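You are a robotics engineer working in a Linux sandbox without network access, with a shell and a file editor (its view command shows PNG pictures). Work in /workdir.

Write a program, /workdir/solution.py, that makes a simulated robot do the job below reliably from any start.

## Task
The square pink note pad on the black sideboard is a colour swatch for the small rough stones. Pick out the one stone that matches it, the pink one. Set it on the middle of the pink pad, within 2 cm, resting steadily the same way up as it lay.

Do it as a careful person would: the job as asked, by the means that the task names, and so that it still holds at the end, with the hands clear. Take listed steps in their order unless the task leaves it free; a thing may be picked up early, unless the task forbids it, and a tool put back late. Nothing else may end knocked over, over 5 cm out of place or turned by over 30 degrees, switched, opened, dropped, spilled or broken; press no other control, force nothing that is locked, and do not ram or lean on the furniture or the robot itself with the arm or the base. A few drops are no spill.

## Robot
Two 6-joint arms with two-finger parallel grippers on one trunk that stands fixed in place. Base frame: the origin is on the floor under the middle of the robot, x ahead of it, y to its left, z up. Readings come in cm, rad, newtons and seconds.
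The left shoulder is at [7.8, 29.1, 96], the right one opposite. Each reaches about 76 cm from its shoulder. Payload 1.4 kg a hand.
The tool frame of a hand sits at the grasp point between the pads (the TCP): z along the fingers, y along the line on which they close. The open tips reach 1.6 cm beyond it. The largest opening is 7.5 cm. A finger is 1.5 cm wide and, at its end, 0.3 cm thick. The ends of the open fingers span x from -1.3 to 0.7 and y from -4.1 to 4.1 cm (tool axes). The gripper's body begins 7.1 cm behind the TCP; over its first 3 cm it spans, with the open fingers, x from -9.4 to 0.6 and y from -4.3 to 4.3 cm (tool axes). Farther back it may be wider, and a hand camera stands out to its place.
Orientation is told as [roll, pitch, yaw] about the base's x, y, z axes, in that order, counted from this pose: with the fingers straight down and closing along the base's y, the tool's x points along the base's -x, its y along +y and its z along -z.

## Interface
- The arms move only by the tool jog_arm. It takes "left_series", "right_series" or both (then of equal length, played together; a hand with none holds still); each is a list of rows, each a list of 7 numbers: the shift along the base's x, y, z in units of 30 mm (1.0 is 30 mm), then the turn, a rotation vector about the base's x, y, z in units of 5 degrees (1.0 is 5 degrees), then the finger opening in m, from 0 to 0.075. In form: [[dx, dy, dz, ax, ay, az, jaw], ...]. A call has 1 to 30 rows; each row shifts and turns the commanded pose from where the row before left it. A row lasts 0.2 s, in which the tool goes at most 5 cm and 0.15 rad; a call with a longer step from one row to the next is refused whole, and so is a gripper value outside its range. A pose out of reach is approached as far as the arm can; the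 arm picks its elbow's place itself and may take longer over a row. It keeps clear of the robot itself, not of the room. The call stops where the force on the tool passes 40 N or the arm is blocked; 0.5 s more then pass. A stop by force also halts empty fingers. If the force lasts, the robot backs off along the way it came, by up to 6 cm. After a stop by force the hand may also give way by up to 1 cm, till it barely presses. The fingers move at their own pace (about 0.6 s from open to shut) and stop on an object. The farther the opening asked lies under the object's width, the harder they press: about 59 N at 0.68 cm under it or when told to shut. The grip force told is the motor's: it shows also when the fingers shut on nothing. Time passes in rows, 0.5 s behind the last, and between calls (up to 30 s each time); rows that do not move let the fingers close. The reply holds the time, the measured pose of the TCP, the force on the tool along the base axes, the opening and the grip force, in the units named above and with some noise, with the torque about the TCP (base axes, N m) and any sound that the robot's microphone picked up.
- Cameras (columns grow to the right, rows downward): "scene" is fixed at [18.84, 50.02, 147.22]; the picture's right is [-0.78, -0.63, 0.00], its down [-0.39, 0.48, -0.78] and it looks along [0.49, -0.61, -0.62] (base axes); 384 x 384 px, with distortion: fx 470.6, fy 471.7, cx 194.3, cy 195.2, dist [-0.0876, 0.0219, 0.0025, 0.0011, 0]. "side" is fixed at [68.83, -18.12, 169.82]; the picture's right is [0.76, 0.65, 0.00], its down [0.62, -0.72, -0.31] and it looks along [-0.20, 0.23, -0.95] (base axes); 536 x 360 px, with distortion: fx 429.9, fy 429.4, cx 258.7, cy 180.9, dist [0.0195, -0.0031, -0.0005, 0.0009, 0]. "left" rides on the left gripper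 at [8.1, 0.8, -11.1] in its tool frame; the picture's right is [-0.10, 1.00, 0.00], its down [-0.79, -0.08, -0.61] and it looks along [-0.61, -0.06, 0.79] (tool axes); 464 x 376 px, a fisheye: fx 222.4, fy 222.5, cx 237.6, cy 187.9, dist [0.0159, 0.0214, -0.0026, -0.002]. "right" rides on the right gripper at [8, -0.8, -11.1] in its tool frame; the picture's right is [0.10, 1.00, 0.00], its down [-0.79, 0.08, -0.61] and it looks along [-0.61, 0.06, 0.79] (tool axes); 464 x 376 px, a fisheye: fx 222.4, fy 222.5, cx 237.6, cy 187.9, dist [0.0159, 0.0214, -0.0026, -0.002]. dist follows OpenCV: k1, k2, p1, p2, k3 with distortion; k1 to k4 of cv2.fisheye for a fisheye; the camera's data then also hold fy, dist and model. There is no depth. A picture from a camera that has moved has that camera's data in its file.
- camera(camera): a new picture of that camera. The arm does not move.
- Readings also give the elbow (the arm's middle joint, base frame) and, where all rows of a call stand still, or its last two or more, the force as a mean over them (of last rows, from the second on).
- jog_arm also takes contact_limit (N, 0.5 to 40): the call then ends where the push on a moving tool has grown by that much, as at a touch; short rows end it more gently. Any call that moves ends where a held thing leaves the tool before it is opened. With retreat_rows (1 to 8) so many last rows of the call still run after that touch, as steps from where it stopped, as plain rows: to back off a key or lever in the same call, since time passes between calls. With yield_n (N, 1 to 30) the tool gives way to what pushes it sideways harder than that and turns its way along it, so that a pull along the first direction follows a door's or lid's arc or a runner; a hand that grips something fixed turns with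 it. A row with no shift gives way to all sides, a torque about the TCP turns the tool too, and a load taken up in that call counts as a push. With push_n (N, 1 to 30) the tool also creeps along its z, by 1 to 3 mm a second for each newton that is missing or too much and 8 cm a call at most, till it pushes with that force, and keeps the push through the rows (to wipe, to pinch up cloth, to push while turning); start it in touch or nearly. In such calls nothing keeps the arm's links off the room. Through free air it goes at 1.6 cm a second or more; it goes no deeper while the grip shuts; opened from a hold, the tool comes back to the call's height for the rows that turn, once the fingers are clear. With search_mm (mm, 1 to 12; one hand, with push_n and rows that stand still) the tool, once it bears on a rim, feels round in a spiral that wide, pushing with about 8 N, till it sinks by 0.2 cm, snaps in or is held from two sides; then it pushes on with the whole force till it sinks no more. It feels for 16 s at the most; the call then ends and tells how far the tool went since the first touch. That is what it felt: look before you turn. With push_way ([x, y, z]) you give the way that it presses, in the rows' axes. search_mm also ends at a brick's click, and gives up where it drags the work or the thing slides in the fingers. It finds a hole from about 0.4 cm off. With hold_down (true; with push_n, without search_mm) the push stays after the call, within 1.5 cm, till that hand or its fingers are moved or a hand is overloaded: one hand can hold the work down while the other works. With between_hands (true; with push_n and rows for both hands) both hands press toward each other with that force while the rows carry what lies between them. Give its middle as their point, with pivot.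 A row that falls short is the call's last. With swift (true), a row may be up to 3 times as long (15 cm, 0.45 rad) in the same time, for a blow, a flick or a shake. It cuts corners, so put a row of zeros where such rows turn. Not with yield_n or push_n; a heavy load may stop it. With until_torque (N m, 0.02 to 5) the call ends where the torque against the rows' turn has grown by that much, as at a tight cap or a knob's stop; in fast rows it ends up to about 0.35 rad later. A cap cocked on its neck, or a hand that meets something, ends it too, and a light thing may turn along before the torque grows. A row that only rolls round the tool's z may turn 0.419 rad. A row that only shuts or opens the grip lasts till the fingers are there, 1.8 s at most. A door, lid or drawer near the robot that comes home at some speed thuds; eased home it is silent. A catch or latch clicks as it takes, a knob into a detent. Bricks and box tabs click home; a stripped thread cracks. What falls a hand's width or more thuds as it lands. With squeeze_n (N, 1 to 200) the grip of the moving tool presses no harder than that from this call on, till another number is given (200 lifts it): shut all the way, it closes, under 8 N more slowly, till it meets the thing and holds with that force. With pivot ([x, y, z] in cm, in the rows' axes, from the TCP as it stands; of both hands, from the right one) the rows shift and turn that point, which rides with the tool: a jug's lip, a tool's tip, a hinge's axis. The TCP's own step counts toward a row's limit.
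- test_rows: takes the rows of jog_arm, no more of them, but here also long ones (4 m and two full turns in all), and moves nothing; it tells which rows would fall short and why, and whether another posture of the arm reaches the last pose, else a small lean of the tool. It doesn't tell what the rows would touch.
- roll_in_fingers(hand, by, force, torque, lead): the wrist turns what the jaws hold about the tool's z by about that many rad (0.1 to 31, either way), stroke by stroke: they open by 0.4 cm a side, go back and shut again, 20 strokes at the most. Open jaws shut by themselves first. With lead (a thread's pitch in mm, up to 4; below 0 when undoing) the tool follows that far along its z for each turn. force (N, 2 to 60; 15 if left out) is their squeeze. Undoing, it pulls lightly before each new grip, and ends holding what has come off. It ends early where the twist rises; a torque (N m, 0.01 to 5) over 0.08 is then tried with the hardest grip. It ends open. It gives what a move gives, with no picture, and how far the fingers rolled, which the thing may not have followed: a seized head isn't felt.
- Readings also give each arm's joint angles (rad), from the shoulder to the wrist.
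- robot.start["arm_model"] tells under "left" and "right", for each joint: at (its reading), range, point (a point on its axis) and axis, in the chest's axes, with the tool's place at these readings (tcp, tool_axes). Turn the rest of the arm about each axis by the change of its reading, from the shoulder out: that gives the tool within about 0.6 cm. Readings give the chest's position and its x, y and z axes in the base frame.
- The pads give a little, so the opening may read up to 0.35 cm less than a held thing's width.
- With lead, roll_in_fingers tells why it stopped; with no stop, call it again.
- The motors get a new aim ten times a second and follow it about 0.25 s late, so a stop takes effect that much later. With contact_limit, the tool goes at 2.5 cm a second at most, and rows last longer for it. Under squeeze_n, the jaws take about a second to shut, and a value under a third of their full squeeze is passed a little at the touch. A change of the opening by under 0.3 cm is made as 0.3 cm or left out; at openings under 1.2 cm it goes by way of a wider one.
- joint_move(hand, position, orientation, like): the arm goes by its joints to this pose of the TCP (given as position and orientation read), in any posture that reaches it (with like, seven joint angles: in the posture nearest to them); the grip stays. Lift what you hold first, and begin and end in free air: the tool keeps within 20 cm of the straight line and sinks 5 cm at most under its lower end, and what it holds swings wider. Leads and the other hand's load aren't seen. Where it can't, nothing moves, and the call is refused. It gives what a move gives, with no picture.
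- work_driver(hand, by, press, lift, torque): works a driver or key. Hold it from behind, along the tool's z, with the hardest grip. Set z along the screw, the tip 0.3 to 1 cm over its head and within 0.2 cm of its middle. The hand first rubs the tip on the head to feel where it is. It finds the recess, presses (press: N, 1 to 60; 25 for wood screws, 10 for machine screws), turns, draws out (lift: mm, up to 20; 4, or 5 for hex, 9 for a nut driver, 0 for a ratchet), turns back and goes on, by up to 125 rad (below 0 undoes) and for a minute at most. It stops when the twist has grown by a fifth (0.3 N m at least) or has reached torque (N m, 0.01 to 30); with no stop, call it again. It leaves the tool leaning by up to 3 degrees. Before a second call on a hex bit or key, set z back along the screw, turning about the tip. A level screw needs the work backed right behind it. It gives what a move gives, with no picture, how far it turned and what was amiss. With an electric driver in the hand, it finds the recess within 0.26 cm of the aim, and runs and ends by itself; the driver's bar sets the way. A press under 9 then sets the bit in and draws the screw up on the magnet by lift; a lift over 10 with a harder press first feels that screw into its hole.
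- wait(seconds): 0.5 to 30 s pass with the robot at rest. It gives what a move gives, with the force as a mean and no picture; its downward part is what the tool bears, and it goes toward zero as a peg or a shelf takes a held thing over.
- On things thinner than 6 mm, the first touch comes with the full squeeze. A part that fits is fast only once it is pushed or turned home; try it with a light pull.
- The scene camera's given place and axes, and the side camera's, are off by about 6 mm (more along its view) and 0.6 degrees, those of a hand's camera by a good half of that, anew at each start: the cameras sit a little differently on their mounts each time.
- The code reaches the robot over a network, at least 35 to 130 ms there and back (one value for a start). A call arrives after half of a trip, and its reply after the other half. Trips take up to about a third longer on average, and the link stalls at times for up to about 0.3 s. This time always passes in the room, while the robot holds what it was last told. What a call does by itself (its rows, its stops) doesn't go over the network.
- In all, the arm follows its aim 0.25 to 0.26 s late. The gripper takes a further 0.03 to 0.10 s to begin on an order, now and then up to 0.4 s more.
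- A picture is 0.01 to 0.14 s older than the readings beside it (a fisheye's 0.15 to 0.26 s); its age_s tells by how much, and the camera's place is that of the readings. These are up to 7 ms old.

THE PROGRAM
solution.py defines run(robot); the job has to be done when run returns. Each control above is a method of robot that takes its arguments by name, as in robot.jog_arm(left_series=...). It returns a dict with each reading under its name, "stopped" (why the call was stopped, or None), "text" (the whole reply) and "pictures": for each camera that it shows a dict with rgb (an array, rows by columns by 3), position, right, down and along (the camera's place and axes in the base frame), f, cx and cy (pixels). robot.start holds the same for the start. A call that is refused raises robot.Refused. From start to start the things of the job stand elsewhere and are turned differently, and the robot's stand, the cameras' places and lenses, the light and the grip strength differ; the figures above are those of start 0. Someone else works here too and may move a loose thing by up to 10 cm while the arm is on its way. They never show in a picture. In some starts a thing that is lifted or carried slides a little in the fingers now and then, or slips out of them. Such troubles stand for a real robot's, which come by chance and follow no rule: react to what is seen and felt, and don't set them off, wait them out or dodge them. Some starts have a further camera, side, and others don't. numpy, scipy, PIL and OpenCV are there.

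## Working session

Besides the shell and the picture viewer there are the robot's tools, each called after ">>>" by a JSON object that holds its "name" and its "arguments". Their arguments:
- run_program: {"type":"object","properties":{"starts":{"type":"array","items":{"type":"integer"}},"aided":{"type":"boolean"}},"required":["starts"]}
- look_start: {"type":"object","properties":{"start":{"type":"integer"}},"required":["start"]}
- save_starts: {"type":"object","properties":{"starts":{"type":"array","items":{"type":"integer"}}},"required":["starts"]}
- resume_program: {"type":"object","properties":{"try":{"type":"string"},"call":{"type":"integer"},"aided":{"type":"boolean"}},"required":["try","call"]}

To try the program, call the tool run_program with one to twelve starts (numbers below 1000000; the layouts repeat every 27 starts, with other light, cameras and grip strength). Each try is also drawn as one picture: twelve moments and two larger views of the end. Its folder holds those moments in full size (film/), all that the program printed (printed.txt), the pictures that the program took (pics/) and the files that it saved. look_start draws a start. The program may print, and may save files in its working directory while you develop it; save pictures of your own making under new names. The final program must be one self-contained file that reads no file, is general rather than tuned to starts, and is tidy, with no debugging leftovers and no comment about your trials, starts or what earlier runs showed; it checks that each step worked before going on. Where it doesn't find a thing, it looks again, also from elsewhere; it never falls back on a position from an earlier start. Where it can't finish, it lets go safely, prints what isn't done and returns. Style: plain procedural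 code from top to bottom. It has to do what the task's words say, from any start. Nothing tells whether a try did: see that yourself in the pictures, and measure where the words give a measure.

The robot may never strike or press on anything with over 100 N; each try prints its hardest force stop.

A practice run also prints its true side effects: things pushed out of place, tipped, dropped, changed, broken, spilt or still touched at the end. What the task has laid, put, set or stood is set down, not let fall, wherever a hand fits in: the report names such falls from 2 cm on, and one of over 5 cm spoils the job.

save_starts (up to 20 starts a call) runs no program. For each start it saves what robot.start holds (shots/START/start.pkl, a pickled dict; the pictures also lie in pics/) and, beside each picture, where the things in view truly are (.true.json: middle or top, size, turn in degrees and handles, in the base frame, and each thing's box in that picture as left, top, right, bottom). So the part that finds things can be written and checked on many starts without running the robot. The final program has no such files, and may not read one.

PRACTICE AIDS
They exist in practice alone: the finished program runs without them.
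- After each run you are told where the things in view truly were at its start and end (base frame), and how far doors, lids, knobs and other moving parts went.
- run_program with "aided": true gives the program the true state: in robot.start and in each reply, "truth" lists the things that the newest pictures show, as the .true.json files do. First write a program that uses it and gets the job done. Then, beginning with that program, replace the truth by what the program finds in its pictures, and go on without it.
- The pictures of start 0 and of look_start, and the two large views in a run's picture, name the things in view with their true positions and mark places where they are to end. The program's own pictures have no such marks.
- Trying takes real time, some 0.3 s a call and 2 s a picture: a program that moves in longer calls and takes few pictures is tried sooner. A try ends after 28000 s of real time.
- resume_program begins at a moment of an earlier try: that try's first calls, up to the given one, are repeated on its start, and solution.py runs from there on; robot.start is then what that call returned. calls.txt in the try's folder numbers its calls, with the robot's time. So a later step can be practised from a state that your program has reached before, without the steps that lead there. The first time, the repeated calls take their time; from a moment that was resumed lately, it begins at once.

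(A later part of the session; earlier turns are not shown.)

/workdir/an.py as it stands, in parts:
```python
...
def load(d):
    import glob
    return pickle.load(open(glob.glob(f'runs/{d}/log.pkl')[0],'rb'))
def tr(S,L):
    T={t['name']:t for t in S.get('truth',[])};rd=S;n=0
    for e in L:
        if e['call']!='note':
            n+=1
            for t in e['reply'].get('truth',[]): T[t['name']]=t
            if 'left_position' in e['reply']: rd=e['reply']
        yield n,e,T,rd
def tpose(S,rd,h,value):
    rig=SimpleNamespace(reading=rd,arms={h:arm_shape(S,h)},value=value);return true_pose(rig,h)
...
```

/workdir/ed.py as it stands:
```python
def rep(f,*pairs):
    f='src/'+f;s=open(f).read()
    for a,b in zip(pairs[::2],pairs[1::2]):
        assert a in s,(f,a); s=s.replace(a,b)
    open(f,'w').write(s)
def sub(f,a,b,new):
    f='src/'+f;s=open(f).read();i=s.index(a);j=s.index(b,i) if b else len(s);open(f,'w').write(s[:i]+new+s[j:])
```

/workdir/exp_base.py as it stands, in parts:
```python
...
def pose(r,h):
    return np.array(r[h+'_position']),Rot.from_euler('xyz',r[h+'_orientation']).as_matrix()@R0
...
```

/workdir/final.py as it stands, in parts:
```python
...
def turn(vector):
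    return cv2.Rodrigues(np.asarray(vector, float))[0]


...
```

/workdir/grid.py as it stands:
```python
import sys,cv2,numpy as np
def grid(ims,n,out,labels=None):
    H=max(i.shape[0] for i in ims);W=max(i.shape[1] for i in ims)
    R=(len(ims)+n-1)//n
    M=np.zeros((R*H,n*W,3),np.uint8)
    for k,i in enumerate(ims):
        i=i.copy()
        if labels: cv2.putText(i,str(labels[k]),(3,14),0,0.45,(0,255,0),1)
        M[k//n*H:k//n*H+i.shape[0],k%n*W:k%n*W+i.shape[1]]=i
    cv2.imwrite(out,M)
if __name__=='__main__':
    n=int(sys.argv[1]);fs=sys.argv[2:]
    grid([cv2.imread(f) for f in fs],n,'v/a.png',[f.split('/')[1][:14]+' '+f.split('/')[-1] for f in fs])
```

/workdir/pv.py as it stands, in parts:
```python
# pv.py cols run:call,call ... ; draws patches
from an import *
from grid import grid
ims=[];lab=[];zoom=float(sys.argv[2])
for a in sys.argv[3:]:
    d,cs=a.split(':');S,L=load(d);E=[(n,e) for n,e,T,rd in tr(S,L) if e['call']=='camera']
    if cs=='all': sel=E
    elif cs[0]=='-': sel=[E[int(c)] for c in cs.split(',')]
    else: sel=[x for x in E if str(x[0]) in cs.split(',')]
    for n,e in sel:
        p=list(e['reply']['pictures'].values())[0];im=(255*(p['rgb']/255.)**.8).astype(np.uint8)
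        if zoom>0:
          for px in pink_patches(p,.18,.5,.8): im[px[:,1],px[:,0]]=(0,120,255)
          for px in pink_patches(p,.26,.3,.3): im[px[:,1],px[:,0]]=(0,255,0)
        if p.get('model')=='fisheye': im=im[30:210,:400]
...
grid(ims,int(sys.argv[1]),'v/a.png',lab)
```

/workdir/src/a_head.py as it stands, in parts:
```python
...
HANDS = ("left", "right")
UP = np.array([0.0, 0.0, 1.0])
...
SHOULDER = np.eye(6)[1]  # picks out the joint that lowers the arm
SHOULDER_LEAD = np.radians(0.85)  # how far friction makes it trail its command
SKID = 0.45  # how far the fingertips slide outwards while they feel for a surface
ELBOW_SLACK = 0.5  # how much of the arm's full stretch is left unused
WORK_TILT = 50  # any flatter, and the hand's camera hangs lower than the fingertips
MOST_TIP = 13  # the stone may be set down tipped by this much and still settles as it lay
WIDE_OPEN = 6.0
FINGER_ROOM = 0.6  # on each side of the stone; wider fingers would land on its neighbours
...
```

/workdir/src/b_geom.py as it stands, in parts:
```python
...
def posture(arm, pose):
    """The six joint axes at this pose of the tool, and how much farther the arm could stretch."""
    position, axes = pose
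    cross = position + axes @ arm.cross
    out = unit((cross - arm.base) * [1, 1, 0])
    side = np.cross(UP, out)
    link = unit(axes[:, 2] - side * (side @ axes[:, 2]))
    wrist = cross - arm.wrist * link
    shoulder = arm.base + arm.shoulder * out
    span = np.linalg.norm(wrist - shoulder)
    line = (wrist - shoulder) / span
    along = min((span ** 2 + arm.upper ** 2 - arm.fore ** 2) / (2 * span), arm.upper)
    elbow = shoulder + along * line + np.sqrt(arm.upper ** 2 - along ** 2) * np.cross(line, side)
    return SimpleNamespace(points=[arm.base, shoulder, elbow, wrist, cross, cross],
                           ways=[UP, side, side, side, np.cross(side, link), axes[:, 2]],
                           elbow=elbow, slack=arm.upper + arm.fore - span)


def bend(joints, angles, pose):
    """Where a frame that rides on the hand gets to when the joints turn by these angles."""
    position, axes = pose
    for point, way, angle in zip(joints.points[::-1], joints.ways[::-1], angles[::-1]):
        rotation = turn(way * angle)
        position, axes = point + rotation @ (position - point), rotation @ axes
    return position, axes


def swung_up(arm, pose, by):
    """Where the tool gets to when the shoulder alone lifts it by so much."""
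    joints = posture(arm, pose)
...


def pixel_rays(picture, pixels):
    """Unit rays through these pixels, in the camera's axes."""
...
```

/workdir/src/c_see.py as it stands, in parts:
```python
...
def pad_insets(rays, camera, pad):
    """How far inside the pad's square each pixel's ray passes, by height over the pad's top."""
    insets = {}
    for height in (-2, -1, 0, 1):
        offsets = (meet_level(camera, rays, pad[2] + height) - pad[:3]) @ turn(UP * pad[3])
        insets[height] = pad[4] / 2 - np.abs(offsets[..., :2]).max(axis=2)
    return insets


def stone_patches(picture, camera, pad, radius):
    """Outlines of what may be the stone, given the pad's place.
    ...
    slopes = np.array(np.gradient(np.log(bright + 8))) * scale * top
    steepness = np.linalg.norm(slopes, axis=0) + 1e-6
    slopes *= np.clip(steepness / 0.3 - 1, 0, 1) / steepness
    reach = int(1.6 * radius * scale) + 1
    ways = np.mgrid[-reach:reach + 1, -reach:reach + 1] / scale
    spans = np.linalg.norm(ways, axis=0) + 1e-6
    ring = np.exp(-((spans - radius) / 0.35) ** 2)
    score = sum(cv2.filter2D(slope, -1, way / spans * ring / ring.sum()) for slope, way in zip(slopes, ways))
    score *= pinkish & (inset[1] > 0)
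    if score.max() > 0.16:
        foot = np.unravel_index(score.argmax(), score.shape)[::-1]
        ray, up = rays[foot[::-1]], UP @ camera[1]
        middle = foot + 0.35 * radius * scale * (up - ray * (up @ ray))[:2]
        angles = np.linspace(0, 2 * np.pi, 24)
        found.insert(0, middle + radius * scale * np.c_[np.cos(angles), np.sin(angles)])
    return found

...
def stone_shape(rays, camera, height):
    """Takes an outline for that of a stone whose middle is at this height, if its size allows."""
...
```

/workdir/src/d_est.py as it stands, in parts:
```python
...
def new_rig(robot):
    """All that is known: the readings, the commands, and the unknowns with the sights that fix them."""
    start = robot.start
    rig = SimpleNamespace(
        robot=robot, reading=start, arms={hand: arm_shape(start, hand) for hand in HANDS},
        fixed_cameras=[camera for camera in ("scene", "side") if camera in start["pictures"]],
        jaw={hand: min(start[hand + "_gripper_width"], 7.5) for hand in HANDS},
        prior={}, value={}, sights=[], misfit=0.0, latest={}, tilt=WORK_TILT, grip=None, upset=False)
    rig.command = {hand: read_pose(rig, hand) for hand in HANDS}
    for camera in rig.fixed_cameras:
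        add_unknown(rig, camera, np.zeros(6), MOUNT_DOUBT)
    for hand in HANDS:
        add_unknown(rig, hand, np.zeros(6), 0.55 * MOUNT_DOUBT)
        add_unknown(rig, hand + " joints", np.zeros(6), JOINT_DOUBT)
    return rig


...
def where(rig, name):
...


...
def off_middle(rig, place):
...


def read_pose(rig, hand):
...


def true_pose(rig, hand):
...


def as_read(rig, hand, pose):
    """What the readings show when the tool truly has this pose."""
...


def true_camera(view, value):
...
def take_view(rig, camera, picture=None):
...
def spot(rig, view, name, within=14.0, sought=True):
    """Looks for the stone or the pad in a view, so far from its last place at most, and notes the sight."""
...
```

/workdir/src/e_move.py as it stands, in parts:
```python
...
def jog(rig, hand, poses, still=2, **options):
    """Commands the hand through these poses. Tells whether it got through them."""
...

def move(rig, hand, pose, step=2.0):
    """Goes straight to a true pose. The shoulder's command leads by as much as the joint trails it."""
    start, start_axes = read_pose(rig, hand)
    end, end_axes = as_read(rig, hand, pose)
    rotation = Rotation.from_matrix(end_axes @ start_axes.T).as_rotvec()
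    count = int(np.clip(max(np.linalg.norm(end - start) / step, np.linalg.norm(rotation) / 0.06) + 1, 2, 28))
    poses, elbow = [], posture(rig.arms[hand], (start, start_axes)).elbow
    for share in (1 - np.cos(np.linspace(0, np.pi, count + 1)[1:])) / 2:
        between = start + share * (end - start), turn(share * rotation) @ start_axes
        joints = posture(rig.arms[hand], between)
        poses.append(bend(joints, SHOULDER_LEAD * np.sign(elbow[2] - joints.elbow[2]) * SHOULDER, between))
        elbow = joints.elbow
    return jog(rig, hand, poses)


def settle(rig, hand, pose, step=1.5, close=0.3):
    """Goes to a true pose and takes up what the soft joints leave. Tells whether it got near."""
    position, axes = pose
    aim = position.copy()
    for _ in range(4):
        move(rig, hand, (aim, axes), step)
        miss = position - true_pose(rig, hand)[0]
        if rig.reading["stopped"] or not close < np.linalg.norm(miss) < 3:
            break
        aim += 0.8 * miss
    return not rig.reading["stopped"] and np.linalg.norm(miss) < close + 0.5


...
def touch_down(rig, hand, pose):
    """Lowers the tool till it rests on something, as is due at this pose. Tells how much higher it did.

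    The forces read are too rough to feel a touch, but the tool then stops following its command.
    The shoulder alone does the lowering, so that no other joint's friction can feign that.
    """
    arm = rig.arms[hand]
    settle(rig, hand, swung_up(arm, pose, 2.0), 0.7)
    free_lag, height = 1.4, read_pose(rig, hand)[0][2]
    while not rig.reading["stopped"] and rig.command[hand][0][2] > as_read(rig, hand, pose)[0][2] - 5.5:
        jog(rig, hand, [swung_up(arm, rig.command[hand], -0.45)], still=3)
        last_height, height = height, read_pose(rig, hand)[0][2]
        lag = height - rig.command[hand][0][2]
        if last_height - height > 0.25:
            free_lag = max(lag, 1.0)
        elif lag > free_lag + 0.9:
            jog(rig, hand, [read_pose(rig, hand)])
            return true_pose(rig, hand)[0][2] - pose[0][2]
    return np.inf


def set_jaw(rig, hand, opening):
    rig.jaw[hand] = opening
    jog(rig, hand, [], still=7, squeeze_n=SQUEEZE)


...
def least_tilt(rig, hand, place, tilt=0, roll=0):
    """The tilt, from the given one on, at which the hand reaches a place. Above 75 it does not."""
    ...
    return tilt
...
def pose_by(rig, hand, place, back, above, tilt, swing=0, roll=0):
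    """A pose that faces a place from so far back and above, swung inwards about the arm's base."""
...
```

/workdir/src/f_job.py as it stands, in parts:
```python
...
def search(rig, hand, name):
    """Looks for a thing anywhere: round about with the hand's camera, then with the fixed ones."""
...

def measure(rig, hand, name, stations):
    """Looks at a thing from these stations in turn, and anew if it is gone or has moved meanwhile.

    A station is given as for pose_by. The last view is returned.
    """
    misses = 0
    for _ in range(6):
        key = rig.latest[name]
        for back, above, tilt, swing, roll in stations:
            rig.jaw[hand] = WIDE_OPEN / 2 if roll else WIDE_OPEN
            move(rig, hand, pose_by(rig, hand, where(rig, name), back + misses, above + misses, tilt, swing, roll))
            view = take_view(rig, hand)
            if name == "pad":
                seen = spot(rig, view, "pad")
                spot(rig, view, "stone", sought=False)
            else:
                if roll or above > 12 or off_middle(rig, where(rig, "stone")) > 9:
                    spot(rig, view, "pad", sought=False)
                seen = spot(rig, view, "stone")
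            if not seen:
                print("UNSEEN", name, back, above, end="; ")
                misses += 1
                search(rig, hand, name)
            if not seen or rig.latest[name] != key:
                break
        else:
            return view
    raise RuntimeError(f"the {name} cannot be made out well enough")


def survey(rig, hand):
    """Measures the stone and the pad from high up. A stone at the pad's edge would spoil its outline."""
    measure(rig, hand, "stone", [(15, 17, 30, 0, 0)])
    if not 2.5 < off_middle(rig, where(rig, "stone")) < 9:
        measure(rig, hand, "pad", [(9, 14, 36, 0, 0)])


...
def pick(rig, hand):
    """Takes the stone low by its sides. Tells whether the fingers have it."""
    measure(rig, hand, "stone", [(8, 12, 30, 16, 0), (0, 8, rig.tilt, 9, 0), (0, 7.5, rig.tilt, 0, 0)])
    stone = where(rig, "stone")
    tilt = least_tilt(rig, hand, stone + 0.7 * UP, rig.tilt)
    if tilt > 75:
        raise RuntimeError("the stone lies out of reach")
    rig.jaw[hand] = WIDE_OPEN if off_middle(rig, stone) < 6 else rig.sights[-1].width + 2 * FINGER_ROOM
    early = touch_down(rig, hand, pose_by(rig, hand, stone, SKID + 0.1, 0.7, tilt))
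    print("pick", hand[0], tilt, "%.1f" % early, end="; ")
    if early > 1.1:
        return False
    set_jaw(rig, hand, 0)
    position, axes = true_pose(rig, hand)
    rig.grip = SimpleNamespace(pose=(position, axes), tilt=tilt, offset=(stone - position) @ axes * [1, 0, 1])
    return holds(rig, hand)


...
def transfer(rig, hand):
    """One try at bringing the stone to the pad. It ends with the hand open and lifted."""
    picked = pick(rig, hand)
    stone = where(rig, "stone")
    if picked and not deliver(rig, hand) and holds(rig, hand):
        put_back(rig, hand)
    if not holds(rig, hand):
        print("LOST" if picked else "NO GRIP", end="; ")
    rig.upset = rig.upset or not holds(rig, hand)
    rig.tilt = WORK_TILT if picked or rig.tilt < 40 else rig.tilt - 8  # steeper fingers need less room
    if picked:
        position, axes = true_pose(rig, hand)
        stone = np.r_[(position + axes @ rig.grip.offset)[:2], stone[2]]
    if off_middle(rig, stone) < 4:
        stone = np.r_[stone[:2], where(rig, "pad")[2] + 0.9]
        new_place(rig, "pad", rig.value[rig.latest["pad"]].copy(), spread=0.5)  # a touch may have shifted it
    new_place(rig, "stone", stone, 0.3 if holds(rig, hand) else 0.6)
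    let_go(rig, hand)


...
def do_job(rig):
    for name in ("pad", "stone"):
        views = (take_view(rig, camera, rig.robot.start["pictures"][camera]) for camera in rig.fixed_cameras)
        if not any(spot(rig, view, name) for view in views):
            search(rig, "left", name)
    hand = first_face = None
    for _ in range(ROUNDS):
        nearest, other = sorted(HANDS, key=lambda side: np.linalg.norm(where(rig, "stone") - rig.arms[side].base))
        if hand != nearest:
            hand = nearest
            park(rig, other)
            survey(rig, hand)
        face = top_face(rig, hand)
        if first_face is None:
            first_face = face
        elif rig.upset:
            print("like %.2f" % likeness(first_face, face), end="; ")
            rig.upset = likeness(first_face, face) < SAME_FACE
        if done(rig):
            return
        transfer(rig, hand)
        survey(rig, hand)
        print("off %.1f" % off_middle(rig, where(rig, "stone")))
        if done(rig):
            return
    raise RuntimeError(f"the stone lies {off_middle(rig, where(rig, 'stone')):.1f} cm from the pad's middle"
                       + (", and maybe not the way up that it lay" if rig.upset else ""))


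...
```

```bash
cd /workdir && python an.py 025_start51 nj 0 37 | grep -v "touch_down " | cut -c1-150 | sed 's/transfer\///g'; python an.py 025_start50 n 0 25 | cut -c1-150 | sed 's/transfer\///g'
```

```text
0    scene ('pad', 6) dm 0.1 err [0.9 3.4 0.2] [7.3] dq [ 0.0  0.0 -0.0 -0.0  0.0 -0.0]
0    scene ('stone', 7) dm 0.0 err [0.8 2.7 0.5] [] dq [-0.0  0.0 -0.0 -0.0 -0.0 -0.0]
1 r park [ 26.4 -29.7 101.7] t1 w 7.5 lag [-0.3 -0.3  0.1] st [66.4, 6.1, 83.5] 0  
2 l survey/measure [ 53.0  13.8 100.5] t29 w 6.0 lag [ 0.0 -0.1 -0.2] st [66.4, 6.1, 83.5] 0  
3    left ('pad', 6) dm 0.6 err [ 0.7 -0.4 -2.4] [7.6] dq [ 0.1  0.1 -0.1  0.2  0.1 -0.6]
3    left ('stone', 7) dm 0.1 err [ 0.8  0.2 -1.7] [] dq [ 0.2  0.2 -0.1  0.3  0.3 -0.9]
4 l survey/measure [ 55.1 -12.5  94.2] t48 w 6.0 lag [ 0.0 -0.1 -0.5] st [66.4, 6.1, 83.5] 0  
5    left ('pad', 6) dm 6.6 err [ 0.2 -0.0 -1.2] [7.4] dq [ 0.9  1.5 -0.9  0.1  2.2 -1.7]
6 l top_face/measure [ 57.2 -10.1  91.8] t44 w 2.99 lag [ 7.3  6.6 -1.9] st [66.4, 6.1, 83.5] 0  SHORT
7    left DROP ('pad', 6) dm 0.0 err [ 0.2 -0.0 -1.2] [7.4] dq [ 0.9  1.5 -0.9  0.1  2.2 -1.7]
8 l top_face/measure/search [ 36.2   8.9 103.8] t44 w 2.99 lag [-0.6  0.4  0.7] st [66.4, 6.1, 83.5] 0  
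9    left ('stone', 7) dm 0.6 err [ 0.2 -0.1 -1.5] [] dq [ 1.1  1.4 -0.8 -0.2  2.6 -1.3]
10 l top_face/measure [63.4 -2.6 88.8] t40 w 2.99 lag [ 0.1 -0.0  0.2] st [66.4, 6.1, 83.5] 0  
11    left ('stone', 7) dm 0.1 err [ 0.3 -0.1 -1.5] [] dq [ 1.0  1.5 -0.8 -0.2  2.5 -1.4]
12 l pick/measure [51.6 -4.7 93.2] t30 w 6.0 lag [-0.2 -0.2  1.6] st [66.3, 6.1, 83.5] 0  
13    left ('stone', 7) dm 0.4 err [ 0.3 -0.0 -1.4] [] dq [ 1.1  1.5 -0.7 -0.3  2.5 -1.3]
14 l pick/measure [62.3 -2.9 89.3] t49 w 6.0 lag [-0.3 -0.1 -0.1] st [66.3, 6.1, 83.5] 0  
15    left ('pad', 6) dm 3.3 err [ 0.4 -0.1 -1.1] [7.4] dq [ 0.8  1.4 -0.2 -1.0  2.3 -1.4]
15    left ('stone', 7) dm 0.1 err [ 0.4 -0.1 -1.4] [] dq [ 0.8  1.4 -0.2 -1.1  2.3 -1.4]
16 l pick/measure [66.9  6.2 88.6] t49 w 6.0 lag [-0.3 -0.1  0.1] st [66.3, 6.1, 83.5] 0  
17    left ('pad', 6) dm 1.6 err [ 0.4 -0.0 -1.0] [7.4] dq [ 0.9  1.4 -0.1 -1.2  2.3 -1.2]
17    left ('stone', 7) dm 0.4 err [ 0.5  0.0 -1.4] [] dq [ 0.8  1.4 -0.2 -1.1  2.2 -1.3]
18 l pick/touch_down/settle [66.7  6.4 84.0] t51 w 4.51 lag [-0.3 -0.2 -0.1] st [66.3, 6.1, 83.5] 0  
19 l pick/touch_down/settle [66.5  6.3 84.1] t51 w 4.51 lag [ 0.1 -0.3  2.3] st [66.3, 6.1, 83.5] 0  
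20 l pick/touch_down/settle [66.7  6.3 84.9] t51 w 4.51 lag [-0.1 -0.4  2.2] st [66.3, 6.1, 83.5] 0  
36 l pick/set_jaw [67.9  5.7 83.2] t52 w 1.79 lag [-0.8  0.3 -0.5] st [66.0, 6.3, 83.6] 10  
37 l deliver/rise/settle [68.6  5.5 84.5] t54 w 0.0 lag [ 0.0 -0.1  4.2] st [66.1, 6.6, 83.5] 0 stopped in row 3 (left hand): the he
0    scene ('pad', 6) dm 0.2 err [-0.2 -0.3  0.4] [7.4] dq [ 0.0  0.0 -0.0  0.0  0.0  0.0]
0    scene ('stone', 7) dm 0.0 err [-0.4  0.1  0.5] [] dq [ 0.0  0.0 -0.0  0.0  0.0 -0.0]
3    left ('pad', 6) dm 2.6 err [-0.0  0.2  0.4] [7.3] dq [ 0.1 -1.7  0.7 -1.0  1.4 -0.7]
3    left ('stone', 7) dm 0.7 err [-0.1  0.2  0.5] [] dq [ 0.4 -1.4  0.6 -0.6  1.8 -1.2]
5    left ('pad', 6) dm 2.8 err [-0.1  0.1  0.6] [7.3] dq [ 0.6 -0.4  0.1 -0.5  2.8 -2.6]
7    left ('stone', 7) dm 0.4 err [-0.3 -0.2 -0.2] [] dq [ 0.6 -0.4  0.1 -0.5  2.7 -2.8]
9    left ('stone', 7) dm 0.6 err [-0.2 -0.3 -0.1] [] dq [ 0.6 -0.4 -0.0 -0.5  2.7 -2.9]
11    left ('pad', 6) dm 8.2 err [ 0.3 -0.1  0.6] [7.3] dq [ 0.5 -0.2  0.4 -1.6  2.4 -2.6]
11    left ('stone', 7) dm 1.0 err [ 0.2 -0.3  0.0] [] dq [ 0.5 -0.3  0.8 -2.1  2.3 -2.6]
13    left ('stone', 7) dm 0.6 err [ 0.3 -0.2  0.0] [] dq [ 0.4 -0.1  0.6 -2.0  2.2 -2.6]
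```

```bash
cd /workdir && python pv.py 3 -1.2 025_start51:3,5,7,9,11,13,15,17 025_start50:13 && echo ok
```

```text
ok
```

View /workdir/v/a.png

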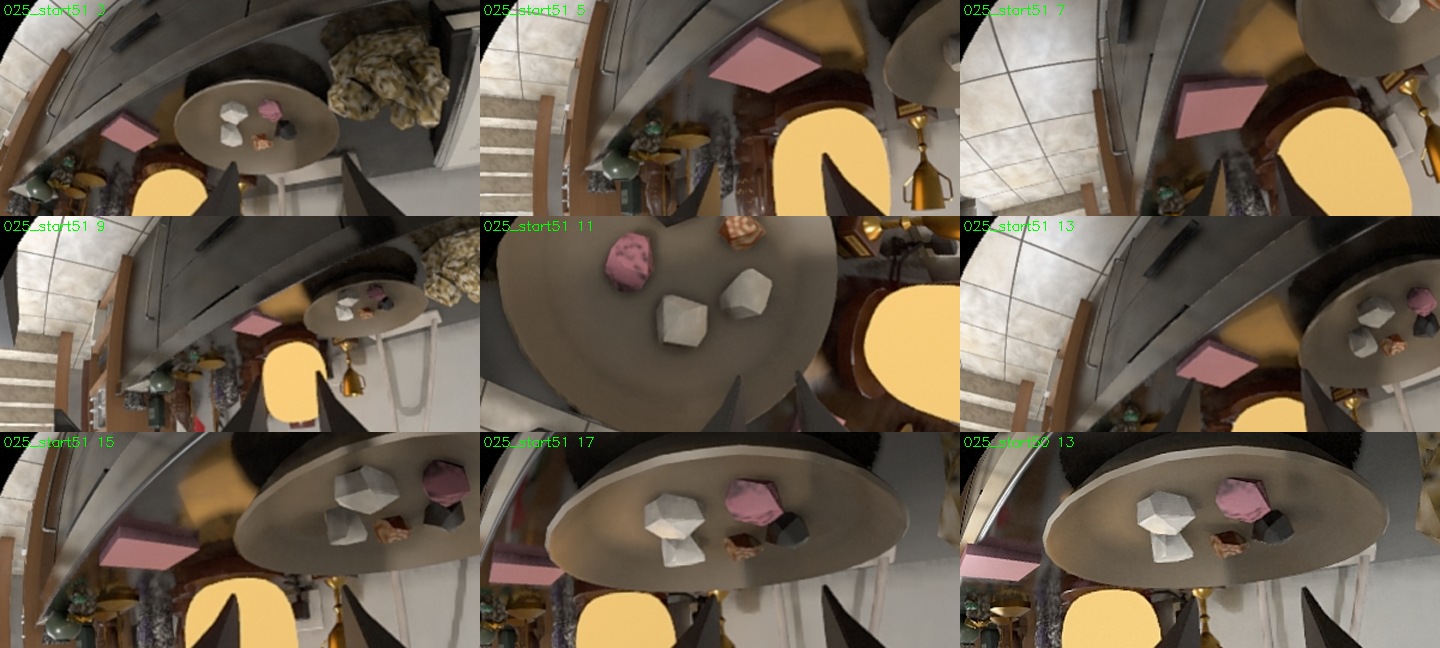

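```bash
cd /workdir && python an.py 025_start51 j 20 36 | cut -c1-130 | sed 's/transfer\///g'; cat > t_skid.py <<'E'
# per touch-down: TCP minus aim (forward) at the start, at first contact, at the end of pressing, after relief, after the jaw
from an import *
import glob
np.set_printoptions(precision=1,suppress=True,sign='+')
A={}
for a in sys.argv[1:]:
  for f in sorted(glob.glob('runs/'+a)):
    d=f[5:];S,L=load(d);E=[(n,e,dict(T),rd) for n,e,T,rd in tr(S,L) if e['call']=='jog_arm'];run=[]
    for n,e,T,rd in E:
        h='left' if 'left_series' in e['args'] else 'right'
        if 'touch_down' in e['stack']: run.append((n,e,tpose(S,rd,h,e['value']),rd));continue
        if run and 'pick' in e['stack']:
            p,R=tpose(S,rd,h,e['value']);Z=turn(UP*np.arctan2(R[1,2],R[0,2]));X=e['value'][e['latest']['stone']]
            P=np.array([(r[2][0]-X)@Z for r in run]+[(p-X)@Z]);i0=max(i for i,r in enumerate(run) if 'settle' in r[1]['stack']);low=P[:-2,2].min();ic=next(i for i in range(i0,len(P)) if P[i,2]<low+.15)
            row=np.r_[P[[i0,ic,-3,-2,-1],0],P[[-3,-1],2]];A.setdefault(h,[]).append(row)
            if len(sys.argv)>2 and 0 or abs(row[4])>.7: print(d,h,n,row,rd[h+'_gripper_width'])
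        run=[]
np.set_printoptions(precision=2)
for h in A: print(h,len(A[h]),'\n mean',np.mean(A[h],0),'\n sd  ',np.std(A[h],0))
E
python t_skid.py '02[0-5]*'
```

```text
20 l pick/touch_down/settle [66.7  6.3 84.9] t51 w 4.51 lag [-0.1 -0.4  2.2] st [66.3, 6.1, 83.5] 0  
21 l pick/touch_down [66.7  6.3 84.9] t51 w 4.51 lag [-0.1 -0.4  1.7] st [66.3, 6.1, 83.5] 0  
22 l pick/touch_down [66.7  6.2 84.8] t51 w 4.51 lag [-0.1 -0.3  1.3] st [66.3, 6.1, 83.5] 0  
23 l pick/touch_down [66.6  6.2 84.8] t51 w 4.51 lag [-0.1 -0.3  0.9] st [66.3, 6.1, 83.5] 0  
24 l pick/touch_down [66.6  6.3 84.8] t51 w 4.51 lag [-0.2 -0.3  0.5] st [66.3, 6.1, 83.5] 0  
25 l pick/touch_down [66.6  6.3 84.8] t51 w 4.51 lag [-0.2 -0.3 -0.0] st [66.3, 6.1, 83.5] 0  
26 l pick/touch_down [66.6  6.3 84.5] t50 w 4.51 lag [-0.3 -0.2 -0.2] st [66.3, 6.1, 83.5] 0  
27 l pick/touch_down [66.5  6.3 84.0] t50 w 4.51 lag [-0.3 -0.2 -0.1] st [66.3, 6.1, 83.5] 0  
28 l pick/touch_down [66.4  6.4 83.4] t49 w 4.51 lag [-0.3 -0.3  0.0] st [66.3, 6.1, 83.5] 0  
29 l pick/touch_down [66.4  6.4 83.0] t49 w 4.51 lag [-0.3 -0.2 -0.0] st [66.3, 6.1, 83.5] 0  
30 l pick/touch_down [66.4  6.4 82.8] t49 w 4.51 lag [-0.4 -0.2 -0.3] st [66.3, 6.1, 83.5] 0  
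31 l pick/touch_down [66.5  6.2 82.8] t50 w 4.51 lag [-0.6 -0.0 -0.7] st [66.3, 6.1, 83.5] 0  
32 l pick/touch_down [66.7  6.1 82.8] t50 w 4.51 lag [-0.9  0.1 -1.2] st [66.3, 6.1, 83.5] 0  
33 l pick/touch_down [66.8  6.1 82.8] t50 w 4.51 lag [-1.1  0.2 -1.6] st [66.3, 6.1, 83.5] 0  
34 l pick/touch_down [67.1  6.0 82.7] t51 w 4.51 lag [-1.5  0.4 -2.0] st [66.3, 6.1, 83.5] 0  
35 l pick/touch_down [67.6  5.9 82.8] t51 w 4.51 lag [-0.5  0.1 -0.1] st [66.3, 6.1, 83.5] 0  
36 l pick/set_jaw [67.9  5.7 83.2] t52 w 1.79 lag [-0.8  0.3 -0.5] st [66.0, 6.3, 83.6] 10  
025_start51 left 36 [-0.1 -0.4 +0.4 +0.9 +1.3 +0.6 +1.1] 1.79
left 50 
 mean [-0.17 -0.46 -0.09 +0.04 +0.06 +0.68 +0.84] 
 sd   [+0.07 +0.22 +0.18 +0.23 +0.25 +0.34 +0.36]
right 53 
 mean [-0.13 -0.52 -0.13 -0.03 +0.08 +0.60 +0.89] 
 sd   [+0.09 +0.13 +0.20 +0.24 +0.32 +0.30 +0.49]
```

```bash
cd /workdir && cat t_ring.py; cat > t_lag.py <<'E'
# margin of the contact test: largest rise of the lag over the earlier free lags, before true contact
from an import *
import glob
M=[];F=[]
for f in sorted(glob.glob('runs/02[0-5]*')):
    d=f[5:];S,L=load(d);run=[]
    for n,e,T,rd in tr(S,L):
        if e['call']!='jog_arm': continue
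        h='left' if 'left_series' in e['args'] else 'right'
        if 'touch_down' in e['stack']: run.append((n,'settle' in e['stack'],rd[h+'_position'][2],rd[h+'_position'][2]-e['command'][h][0][2]));continue
        if run and not run[-1][1]:
            i0=max(i for i,r in enumerate(run) if r[1]);z=np.array([r[2] for r in run[i0:-1]]);lag=np.array([r[3] for r in run[i0:-1]])
            fr=[i for i in range(1,len(z)) if z[i-1]-z[i]>.25]
            if fr:
                m=max([lag[i]-max(lag[j] for j in fr if j<i) for i in range(fr[0]+1,fr[-1]+1)] or [0]);M.append((round(m,2),d,n));F.append(lag[:fr[0]+1].max())
        run=[]
print(len(M),sorted(M)[-6:]);print(np.sort(F)[-8:],np.sort(F)[:5])
E
python t_lag.py
```

```text
# on-pad stone finder against truth; uses a truth-anchored pad (image of the true stone relative to the estimated pad)
from an import *
from grid import grid
import glob,os
np.set_printoptions(precision=2)
def cases(globs):
  for a in globs:
    for f in sorted(glob.glob('runs/'+a)):
        d=f[5:]
        try: S,L=load(d)
        except Exception: continue
        rig=new_rig(SimpleNamespace(start=S));E=[(n,e,dict(T),rd) for n,e,T,rd in tr(S,L)]
        for i,(n,e,T,rd) in enumerate(E):
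            if e['call']!='camera' or e['args']['camera'] not in HANDS or 'pad' not in e['latest'] or 'rhodonite stone' not in T: continue
            h=e['args']['camera'];st,pd=T['rhodonite stone'],T['sticky notes'];off=np.subtract(st['centre'],pd['centre'])
            if not(np.linalg.norm(off)<4 and rd[h+'_gripper_width']>3.8 and st['centre'][2]<84.4): continue
            rig.reading=rd;p=e['reply']['pictures'][h];v=take_view(rig,h,p);val=dict(e['value']);val[v.key]=np.zeros(1);cam=true_camera(v,val);pad=val[e['latest']['pad']].copy()
            # slide the pad so that it fits this very picture
            for px in pink_patches(p,*PAD_LIMITS):
                s=pad_shape(pixel_rays(p,px),cam,pad[2])
                if s and np.linalg.norm(s.guess[:3]-pad[:3])<4 and not behind_fingers(v,pixel_rays(p,px)):
                    def er(x):
                        q=pad.copy();q[:2]+=x[:2];q[3]+=x[2];return np.r_[(unit(pad_corners(q)-cam[0])@cam[1]@s.planes.T).max(0)/.006,x/[1,1,.2]]
                    x=least_squares(er,np.zeros(3)).x;pad[:2]+=x[:2];pad[3]+=x[2];break
            else: continue
            yield d,n,e,p,cam,pad,off,st
if __name__=='__main__':
    ims=[];lab=[];errs=[]
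    for d,n,e,p,cam,pad,off,st in cases(sys.argv[1:]):
        P=stone_patches(p,cam,pad,float(os.environ.get('R',1.45)));s=stone_shape(pixel_rays(p,P[0]),cam,pad[2]+.9) if P else None
        if not s: print(d,n,'none');continue
        w=pad[:3]-cam[0];Z=turn(UP*np.arctan2(w[1],w[0]));er=(s.guess-pad[:3]-off)@Z;el=np.degrees(np.arctan2(-w[2],np.hypot(*w[:2])))
        print(d,n,'el %.0f dist %.0f'%(el,np.linalg.norm(w)),'err',er[:2],'off',(off@Z)[:2]);errs.append(er[:2])
        im=p['rgb'].copy();px=np.clip(P[0].round().astype(int),0,370);im[px[:,1],px[:,0]]=(0,255,0)
        px=max(pink_patches(p,.18,.5,.8),key=len);c=(px.min(0)+px.max(0))//2;r=int(np.ptp(px,axis=0).max()*.62)
        ims.append(cv2.resize(cv2.getRectSubPix(im,(2*r,int(1.4*r)),tuple(map(float,c)))[...,::-1],(240,168),interpolation=cv2.INTER_CUBIC));lab.append(f'{d} {n}')
    print('mean',np.mean(errs,0),'sd',np.std(errs,0),'max',np.abs(errs).max(0));grid(ims[:20],4,'v/a.png',lab[:20])
202 [(np.float64(1.48), '023_start39', 205), (np.float64(1.5), '020_start9', 49), (np.float64(1.59), '025_start46', 90), (np.float64(1.63), '020_start0', 42), (np.float64(1.92), '021_start40', 148), (np.float64(1.94), '025_start50', 99)]
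[1.7 1.7 1.7 1.8 1.8 2.0 2.1 2.1] [-1.5 -1.4 -1.2 -1.1 -1.1]
```

```bash
cd /workdir && sed -i 's/if z\[i-1\]-z\[i\]>.25\]/if z[i-1]-z[i]>.25 and z[0]-z[i]>.7]/; s/max(lag\[j\] for j in fr if j<i)/lag[max(j for j in fr if j<i)]/; s/round(m,2)/float(round(m,2))/; s/sorted(M)\[-6:\]/sorted(M)[-12:]/' t_lag.py && python t_lag.py
```

```text
191 [(0.47, '020_start11', 22), (0.48, '025_start47', 197), (0.49, '021_start32', 42), (0.56, '023_start37', 167), (0.57, '023_start39', 41), (0.61, '025_start46', 40), (0.63, '023_start37', 47), (0.86, '023_start39', 205), (0.96, '023_start43', 129), (1.26, '021_start33', 45), (1.87, '020_start0', 42), (1.92, '021_start40', 148)]
[1.7 1.7 1.8 1.8 1.9 2.0 2.1 2.1] [-1.1 -0.5 -0.4 -0.4 -0.1]
```

```bash
cd /workdir && for x in "021_start40 140 149" "020_start0 32 43" "021_start33 35 46"; do set -- $x; python an.py $1 j $2 $3 | cut -c1-130 | sed 's/transfer\///g'; echo; done
```

```text
140 l deliver/touch_down [ 58.6 -13.3  84.8] t50 w 2.98 lag [-0.1 -0.1 -0.3] st [59.4, -13.2, 84.9] 166  
141 l deliver/touch_down [ 58.5 -13.3  84.4] t50 w 2.98 lag [-0.0 -0.1 -0.4] st [59.3, -13.1, 84.5] 167  
142 l deliver/touch_down [ 58.4 -13.2  83.9] t50 w 2.98 lag [-0.0 -0.1 -0.3] st [59.3, -13.1, 84.0] 170  
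143 l deliver/touch_down [ 58.6 -13.4  83.9] t50 w 2.98 lag [-0.3  0.2 -0.7] st [59.4, -13.2, 84.0] 170  
144 l deliver/touch_down [ 58.5 -13.4  83.9] t50 w 2.98 lag [-0.2  0.1 -1.1] st [59.4, -13.2, 84.0] 170  
145 l deliver/touch_down [ 58.5 -13.4  83.8] t50 w 2.98 lag [-0.3  0.2 -1.6] st [59.4, -13.2, 84.0] 170  
146 l deliver/touch_down [ 58.7 -13.5  83.8] t50 w 2.98 lag [-0.5  0.4 -2.0] st [59.5, -13.3, 84.0] 170  
147 l deliver/touch_down [ 58.8 -13.5  83.9] t51 w 2.98 lag [-0.1  0.1 -0.1] st [59.6, -13.4, 84.0] 169  
148 l let_go/set_jaw [ 58.8 -13.5  83.9] t51 w 4.47 lag [-0.1  0.1 -0.1] st [59.6, -13.4, 84.0] 169  
149 l let_go/rise/settle [ 59.5 -14.0  89.9] t56 w 4.47 lag [-0.0 -0.1  1.1] st [59.6, -13.4, 84.0] 169  

32 l deliver/touch_down [ 61.5 -16.1  84.6] t61 w 2.78 lag [ 0.1 -0.4  1.0] st [61.7, -16.0, 84.4] 6  
33 l deliver/touch_down [ 61.5 -16.1  85.0] t61 w 2.78 lag [ 0.0 -0.4  0.3] st [61.7, -16.1, 84.7] 6  
34 l deliver/touch_down [ 61.6 -16.2  84.9] t61 w 2.78 lag [-0.0 -0.3 -0.1] st [61.8, -16.1, 84.7] 5  
35 l deliver/touch_down [ 61.6 -16.2  84.8] t61 w 2.78 lag [-0.1 -0.3 -0.5] st [61.8, -16.1, 84.6] 5  
36 l deliver/touch_down [ 61.6 -16.2  84.6] t61 w 2.78 lag [-0.1 -0.2 -0.7] st [61.7, -16.1, 84.4] 5  
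37 l deliver/touch_down [ 61.6 -16.2  84.3] t61 w 2.78 lag [-0.2 -0.1 -0.8] st [61.7, -16.1, 84.1] 4  
38 l deliver/touch_down [ 61.7 -16.3  84.2] t61 w 2.78 lag [-0.4  0.0 -1.3] st [61.9, -16.2, 84.1] 5  
39 l deliver/touch_down [ 61.8 -16.4  84.2] t62 w 2.78 lag [-0.5  0.2 -1.7] st [62.0, -16.4, 84.1] 5  
40 l deliver/touch_down [ 61.8 -16.5  84.2] t62 w 2.77 lag [-0.5  0.2 -2.2] st [62.0, -16.4, 84.1] 5  
41 l deliver/touch_down [ 62.0 -16.5  84.3] t63 w 2.77 lag [-0.2  0.0 -0.1] st [62.2, -16.5, 84.1] 6  
42 l let_go/set_jaw [ 61.9 -16.4  84.7] t62 w 4.27 lag [-0.1 -0.1 -0.5] st [62.2, -16.5, 84.0] 0  
43 l let_go/rise/settle [ 62.5 -16.8  90.6] t67 w 4.27 lag [-0.0 -0.1  1.2] st [62.2, -16.5, 84.0] 0  

35 l deliver/touch_down [ 60.0 -16.3  85.8] t58 w 2.8 lag [ 0.2 -0.3  1.3] st [60.0, -16.2, 84.2] 6  
36 l deliver/touch_down [ 60.2 -16.3  86.6] t58 w 2.8 lag [-0.1 -0.2  0.0] st [60.3, -16.5, 85.4] 7  
37 l deliver/touch_down [ 60.1 -16.4  85.6] t58 w 2.76 lag [-0.0 -0.1  0.6] st [60.1, -16.4, 84.0] 3  
38 l deliver/touch_down [ 60.0 -16.3  86.0] t58 w 2.76 lag [ 0.0 -0.1 -0.3] st [60.0, -16.4, 84.4] 3  
39 l deliver/touch_down [ 60.0 -16.3  85.6] t58 w 2.76 lag [-0.0 -0.0 -0.4] st [60.1, -16.4, 84.1] 3  
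40 l deliver/touch_down [ 60.0 -16.4  85.6] t58 w 2.76 lag [-0.2  0.1 -0.8] st [60.2, -16.5, 84.0] 3  
41 l deliver/touch_down [ 60.1 -16.5  85.6] t58 w 2.76 lag [-0.3  0.3 -1.2] st [60.2, -16.5, 84.0] 3  
42 l deliver/touch_down [ 60.3 -16.6  85.5] t59 w 2.76 lag [-0.6  0.4 -1.5] st [60.4, -16.6, 84.1] 4  
43 l deliver/touch_down [ 60.3 -16.6  85.5] t59 w 2.76 lag [-0.6  0.5 -2.0] st [60.4, -16.7, 84.0] 3  
44 l deliver/touch_down [ 60.3 -16.7  85.6] t59 w 2.76 lag [ 0.0  0.0 -0.1] st [60.4, -16.7, 84.0] 3  
45 l let_go/set_jaw [ 60.4 -16.6  85.9] t59 w 4.27 lag [-0.0  0.0 -0.4] st [60.5, -16.7, 84.0] 0  
46 l let_go/rise/settle [ 60.8 -17.0  92.4] t65 w 4.27 lag [ 0.0 -0.0  0.6] st [60.5, -16.7, 84.0] 0  
```

```bash
cd /workdir && rm -rf src_v4 && cp -r src src_v4 && python - <<'E'
from ed import *
rep('src/a_head.py','SKID = 0.45','SKID = 0.3','MOST_TIP = 13','PAD_TILT = 58  # flatter fingers hold more surely; at the pad, the camera hangs clear of the sideboard\nMOST_TIP = 13')
rep('src/b_geom.py','elbow=elbow, slack=arm.upper + arm.fore - span)','elbow=elbow, out=out, slack=arm.upper + arm.fore - span)',
'def bend(joints','''def drawn_in(arm, pose):
    """The pose, drawn towards the arm's base as far as it takes to keep the elbow bent."""
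    joints = posture(arm, pose)
    return pose[0] - max(0.0, ELBOW_SLACK - joints.slack) * joints.out, pose[1]


def bend(joints''')
rep('src/c_see.py','score *= pinkish & (inset[1] > 0)','score *= pinkish & top','(-2, -1, 0, 1)','(-2, -1, 0)')
rep('src/d_est.py','tilt=WORK_TILT, grip=None','failures=0, grip=None')
sub('src/e_move.py','def move(','def settle(','''def move(rig, hand, pose, step=2.0):
    """Goes straight to a true pose. The shoulder's command leads by as much as the joint trails it."""
    arm = rig.arms[hand]
    start, start_axes = read_pose(rig, hand)
    end, end_axes = as_read(rig, hand, pose)
    rotation = Rotation.from_matrix(end_axes @ start_axes.T).as_rotvec()
    count = int(np.clip(max(np.linalg.norm(end - start) / step, np.linalg.norm(rotation) / 0.06) + 1, 2, 28))
    poses, elbow = [], posture(arm, (start, start_axes)).elbow
    for share in (1 - np.cos(np.linspace(0, np.pi, count + 1)[1:])) / 2:
        between = drawn_in(arm, (start + share * (end - start), turn(share * rotation) @ start_axes))
        joints = posture(arm, between)
        poses.append(bend(joints, SHOULDER_LEAD * np.sign(elbow[2] - joints.elbow[2]) * SHOULDER, between))
        elbow = joints.elbow
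    return jog(rig, hand, poses)


''')
sub('src/e_move.py','    free_lag, height = 1.4','def set_jaw','''    first_height = height = read_pose(rig, hand)[0][2]
    free_lag = 2.4
    while not rig.reading["stopped"] and rig.command[hand][0][2] > as_read(rig, hand, pose)[0][2] - 5.5:
        jog(rig, hand, [swung_up(arm, rig.command[hand], -0.45)], still=3)
        last_height, height = height, read_pose(rig, hand)[0][2]
        lag = height - rig.command[hand][0][2]
        if height < min(last_height - 0.25, first_height - 0.7):
            free_lag = max(lag, 0.0)
        elif lag > max(free_lag, 1.0) + 0.9:
            jog(rig, hand, [swung_up(arm, rig.command[hand], lag - free_lag + 0.6)])
            return true_pose(rig, hand)[0][2] - pose[0][2]
    return np.inf


''')
sub('src/f_job.py','def measure(','def survey(','''def measure(rig, hand, name, stations):
    """Looks at a thing from these stations in turn, and anew if it has moved or none of them shows it.

    A station is given as for pose_by. The last view that shows the thing is returned.
    """
    for extra in range(5):
        key, showing = rig.latest[name], None
        for back, above, tilt, swing, roll in stations:
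            rig.jaw[hand] = WIDE_OPEN / 2 if roll else WIDE_OPEN
            move(rig, hand, pose_by(rig, hand, where(rig, name), back + extra, above + extra, tilt, swing, roll))
            view = take_view(rig, hand)
            if name == "stone" and (roll or above > 12 or off_middle(rig, where(rig, "stone")) > 9):
                spot(rig, view, "pad", sought=False)
            if spot(rig, view, name):
                showing = view
            else:
                print("UNSEEN", name, back, above, end="; ")
                search(rig, hand, name)
            if name == "pad":
                spot(rig, view, "stone", sought=False)
            if rig.latest[name] != key:
                break
        if showing and rig.latest[name] == key:
            return showing
    raise RuntimeError(f"the {name} cannot be made out well enough")


''')
sub('src/f_job.py','    measure(rig, hand, "stone", [(8, 12','    early = touch_down(rig, hand, pose_by(rig, hand, stone, SKID','''    measure(rig, hand, "stone", [(8, 12, 30, 16, 0), (0, 8, WORK_TILT, 9, 0), (0, 7.5, WORK_TILT, 0, 0)])
    stone = where(rig, "stone")
    if off_middle(rig, stone) < 5:
        tilt, rig.jaw[hand] = PAD_TILT, WIDE_OPEN
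    else:
        tilt = WORK_TILT - 8 * (rig.failures % 3)  # steeper fingers need less room
        rig.jaw[hand] = rig.sights[-1].width + 2 * FINGER_ROOM
    tilt = least_tilt(rig, hand, stone + 0.7 * UP, tilt)
    if tilt > 75:
        raise RuntimeError("the stone lies out of reach")
''')
rep('src/f_job.py','''    rig.tilt = WORK_TILT if picked or rig.tilt < 40 else rig.tilt - 8  # steeper fingers need less room
''','''    rig.failures = 0 if picked else rig.failures + 1
''')
E
sh build.sh && cat > t_r2.py <<'E'
# ring detector on all logged stone views: found or not, against whether the stone is on the pad
from an import *
import glob
bad=0;tot=0
for a in sys.argv[1:]:
  for f in sorted(glob.glob('runs/'+a)):
    d=f[5:];S,L=load(d);rig=new_rig(SimpleNamespace(start=S))
    for n,e,T,rd in tr(S,L):
        if e['call']!='camera' or 'deliver' in e['stack'] or 'pad' not in e['latest'] or e['args']['camera'] not in HANDS or 'rhodonite stone' not in T: continue
        h=e['args']['camera'];st,pd=T['rhodonite stone'],T['sticky notes'];off=np.subtract(st['centre'],pd['centre'])
        rig.reading=rd;p=e['reply']['pictures'][h];v=take_view(rig,h,p);val=dict(e['value']);val[v.key]=np.zeros(1);cam=true_camera(v,val);pad=val[e['latest']['pad']]
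        P=stone_patches(p,cam,pad,1.45);ring=bool(P) and len(P[0])==24 and P[0].dtype==float;on=np.linalg.norm(off[:2])<4;tot+=1
        if ring:
            s=stone_shape(pixel_rays(p,P[0]),cam,pad[2]+.9);er=np.linalg.norm((s.guess-pad[:3]-off)[:2]) if s else 99
        if ring!=on or ring and er>2: print(d,n,e['stack'][7:40],'ring',ring,'off %.1f'%np.linalg.norm(off[:2]),'err %.1f'%er if ring else '')
print(tot)
E
python t_r2.py '02[1-5]*'
```

```text
021_start28 3 survey/measure/take_view ring True off 24.8 err 23.4
021_start33 3 survey/measure/take_view ring True off 24.1 err 22.6
021_start33 7 transfer/pick/measure/take_view ring True off 24.1 err 24.6
021_start40 5 survey/measure/take_view ring True off 25.9 err 24.4
021_start42 3 survey/measure/take_view ring True off 22.8 err 22.5
021_start42 7 transfer/pick/measure/take_view ring True off 22.8 err 26.8
021_start43 3 survey/measure/take_view ring True off 23.1 err 20.6
022_start39 13 do_job/transfer/pick/pick/measure ring True off 28.4 err 28.9
022_start39 52 survey/measure/take_view ring False off 0.4 
022_start39 54 survey/measure/search/take_view ring False off 0.4 
022_start39 56 survey/measure/search/take_view ring False off 0.4 
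022_start39 58 survey/measure/take_view ring False off 0.4 
022_start39 60 survey/measure/search/take_view ring False off 0.4 
022_start39 62 survey/measure/search/take_view ring False off 0.4 
022_start39 64 survey/measure/search/take_view ring False off 0.4 
022_start39 66 survey/measure/search/take_view ring True off 0.4 err 2.4
022_start39 70 survey/measure/take_view ring False off 0.4 
022_start44 3 do_job/survey/measure/take_view ring True off 28.3 err 25.4
022_start44 5 do_job/survey/measure/take_view ring True off 28.3 err 26.4
022_start44 88 do_job/survey/measure/take_view ring True off 18.7 err 17.9
023_start39 52 survey/measure/take_view ring True off 0.6 err 3.8
023_start43 3 do_job/survey/measure/take_view ring True off 23.1 err 20.7
023_start43 51 survey/measure/take_view ring True off 0.1 err 3.8
024_start39 51 survey/measure/take_view ring False off 0.6 
024_start43 3 do_job/survey/measure/take_view ring True off 23.1 err 20.5
024_start43 47 survey/measure/take_view ring True off 0.2 err 3.5
024_start43 241 roll_over/pick/pick/measure/take_ ring True off 2.6 err 2.3
025_start11 15 transfer/transfer/pick/measure/ta ring True off 23.5 err 26.9
025_start11 97 survey/measure/take_view ring True off 2.1 err 2.8
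025_start11 209 transfer/transfer/pick/measure/se ring True off 5.2 err 1.9
025_start11 213 transfer/transfer/pick/measure/se ring True off 5.2 err 1.3
025_start11 217 transfer/transfer/pick/measure/se ring True off 5.2 err 6.2
025_start11 221 transfer/transfer/pick/measure/se ring True off 5.2 err 7.0
025_start11 225 transfer/transfer/pick/measure/se ring True off 5.2 err 6.7
025_start11 229 transfer/transfer/pick/measure/se ring True off 5.2 err 6.3
025_start45 7 top_face/measure/take_view ring True off 22.7 err 25.2
025_start45 55 survey/measure/take_view ring True off 0.2 err 3.4
025_start45 103 transfer/transfer/pick/measure/ta ring False off 2.7 
025_start45 109 transfer/transfer/pick/measure/ta ring False off 2.7 
025_start45 115 transfer/transfer/pick/measure/ta ring False off 2.7 
025_start45 121 transfer/transfer/pick/measure/ta ring False off 2.7 
025_start45 127 transfer/transfer/pick/measure/ta ring False off 2.7 
025_start45 133 transfer/transfer/pick/measure/ta ring False off 2.7 
025_start46 3 survey/measure/take_view ring True off 28.5 err 26.3
025_start46 49 survey/measure/take_view ring True off 0.5 err 2.7
025_start46 144 top_face/measure/take_view ring False off 2.3 
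025_start47 3 survey/measure/take_view ring True off 23.0 err 23.5
025_start47 7 top_face/measure/take_view ring True off 23.0 err 25.4
025_start47 56 survey/measure/take_view ring True off 0.3 err 2.4
025_start48 121 top_face/measure/take_view ring False off 2.2 
025_start50 132 survey/measure/take_view ring True off 1.1 err 3.9
025_start50 212 top_face/measure/take_view ring False off 3.1 
025_start50 214 transfer/transfer/pick/measure/ta ring True off 3.1 err 2.9
025_start51 3 survey/measure/take_view ring True off 24.9 err 25.3
025_start52 182 survey/measure/take_view ring True off 42.4 err 45.9
025_start52 188 survey/measure/search/take_view ring True off 42.4 err 46.6
025_start52 196 survey/measure/search/take_view ring True off 42.4 err 46.5
025_start52 204 survey/measure/search/take_view ring True off 42.4 err 46.4
025_start52 212 survey/measure/search/take_view ring True off 42.4 err 46.4
025_start52 220 survey/measure/search/take_view ring True off 42.4 err 46.6
025_start52 228 survey/measure/search/take_view ring True off 42.4 err 46.5
834Traceback (most recent call last):
  File "<stdin>", line 2, in <module>
  File "/workdir/ed.py", line 2, in rep
    f='src/'+f;s=open(f).read()
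                 ~~~~^^^
FileNotFoundError: [Errno 2] No such file or directory: 'src/src/a_head.py'
```

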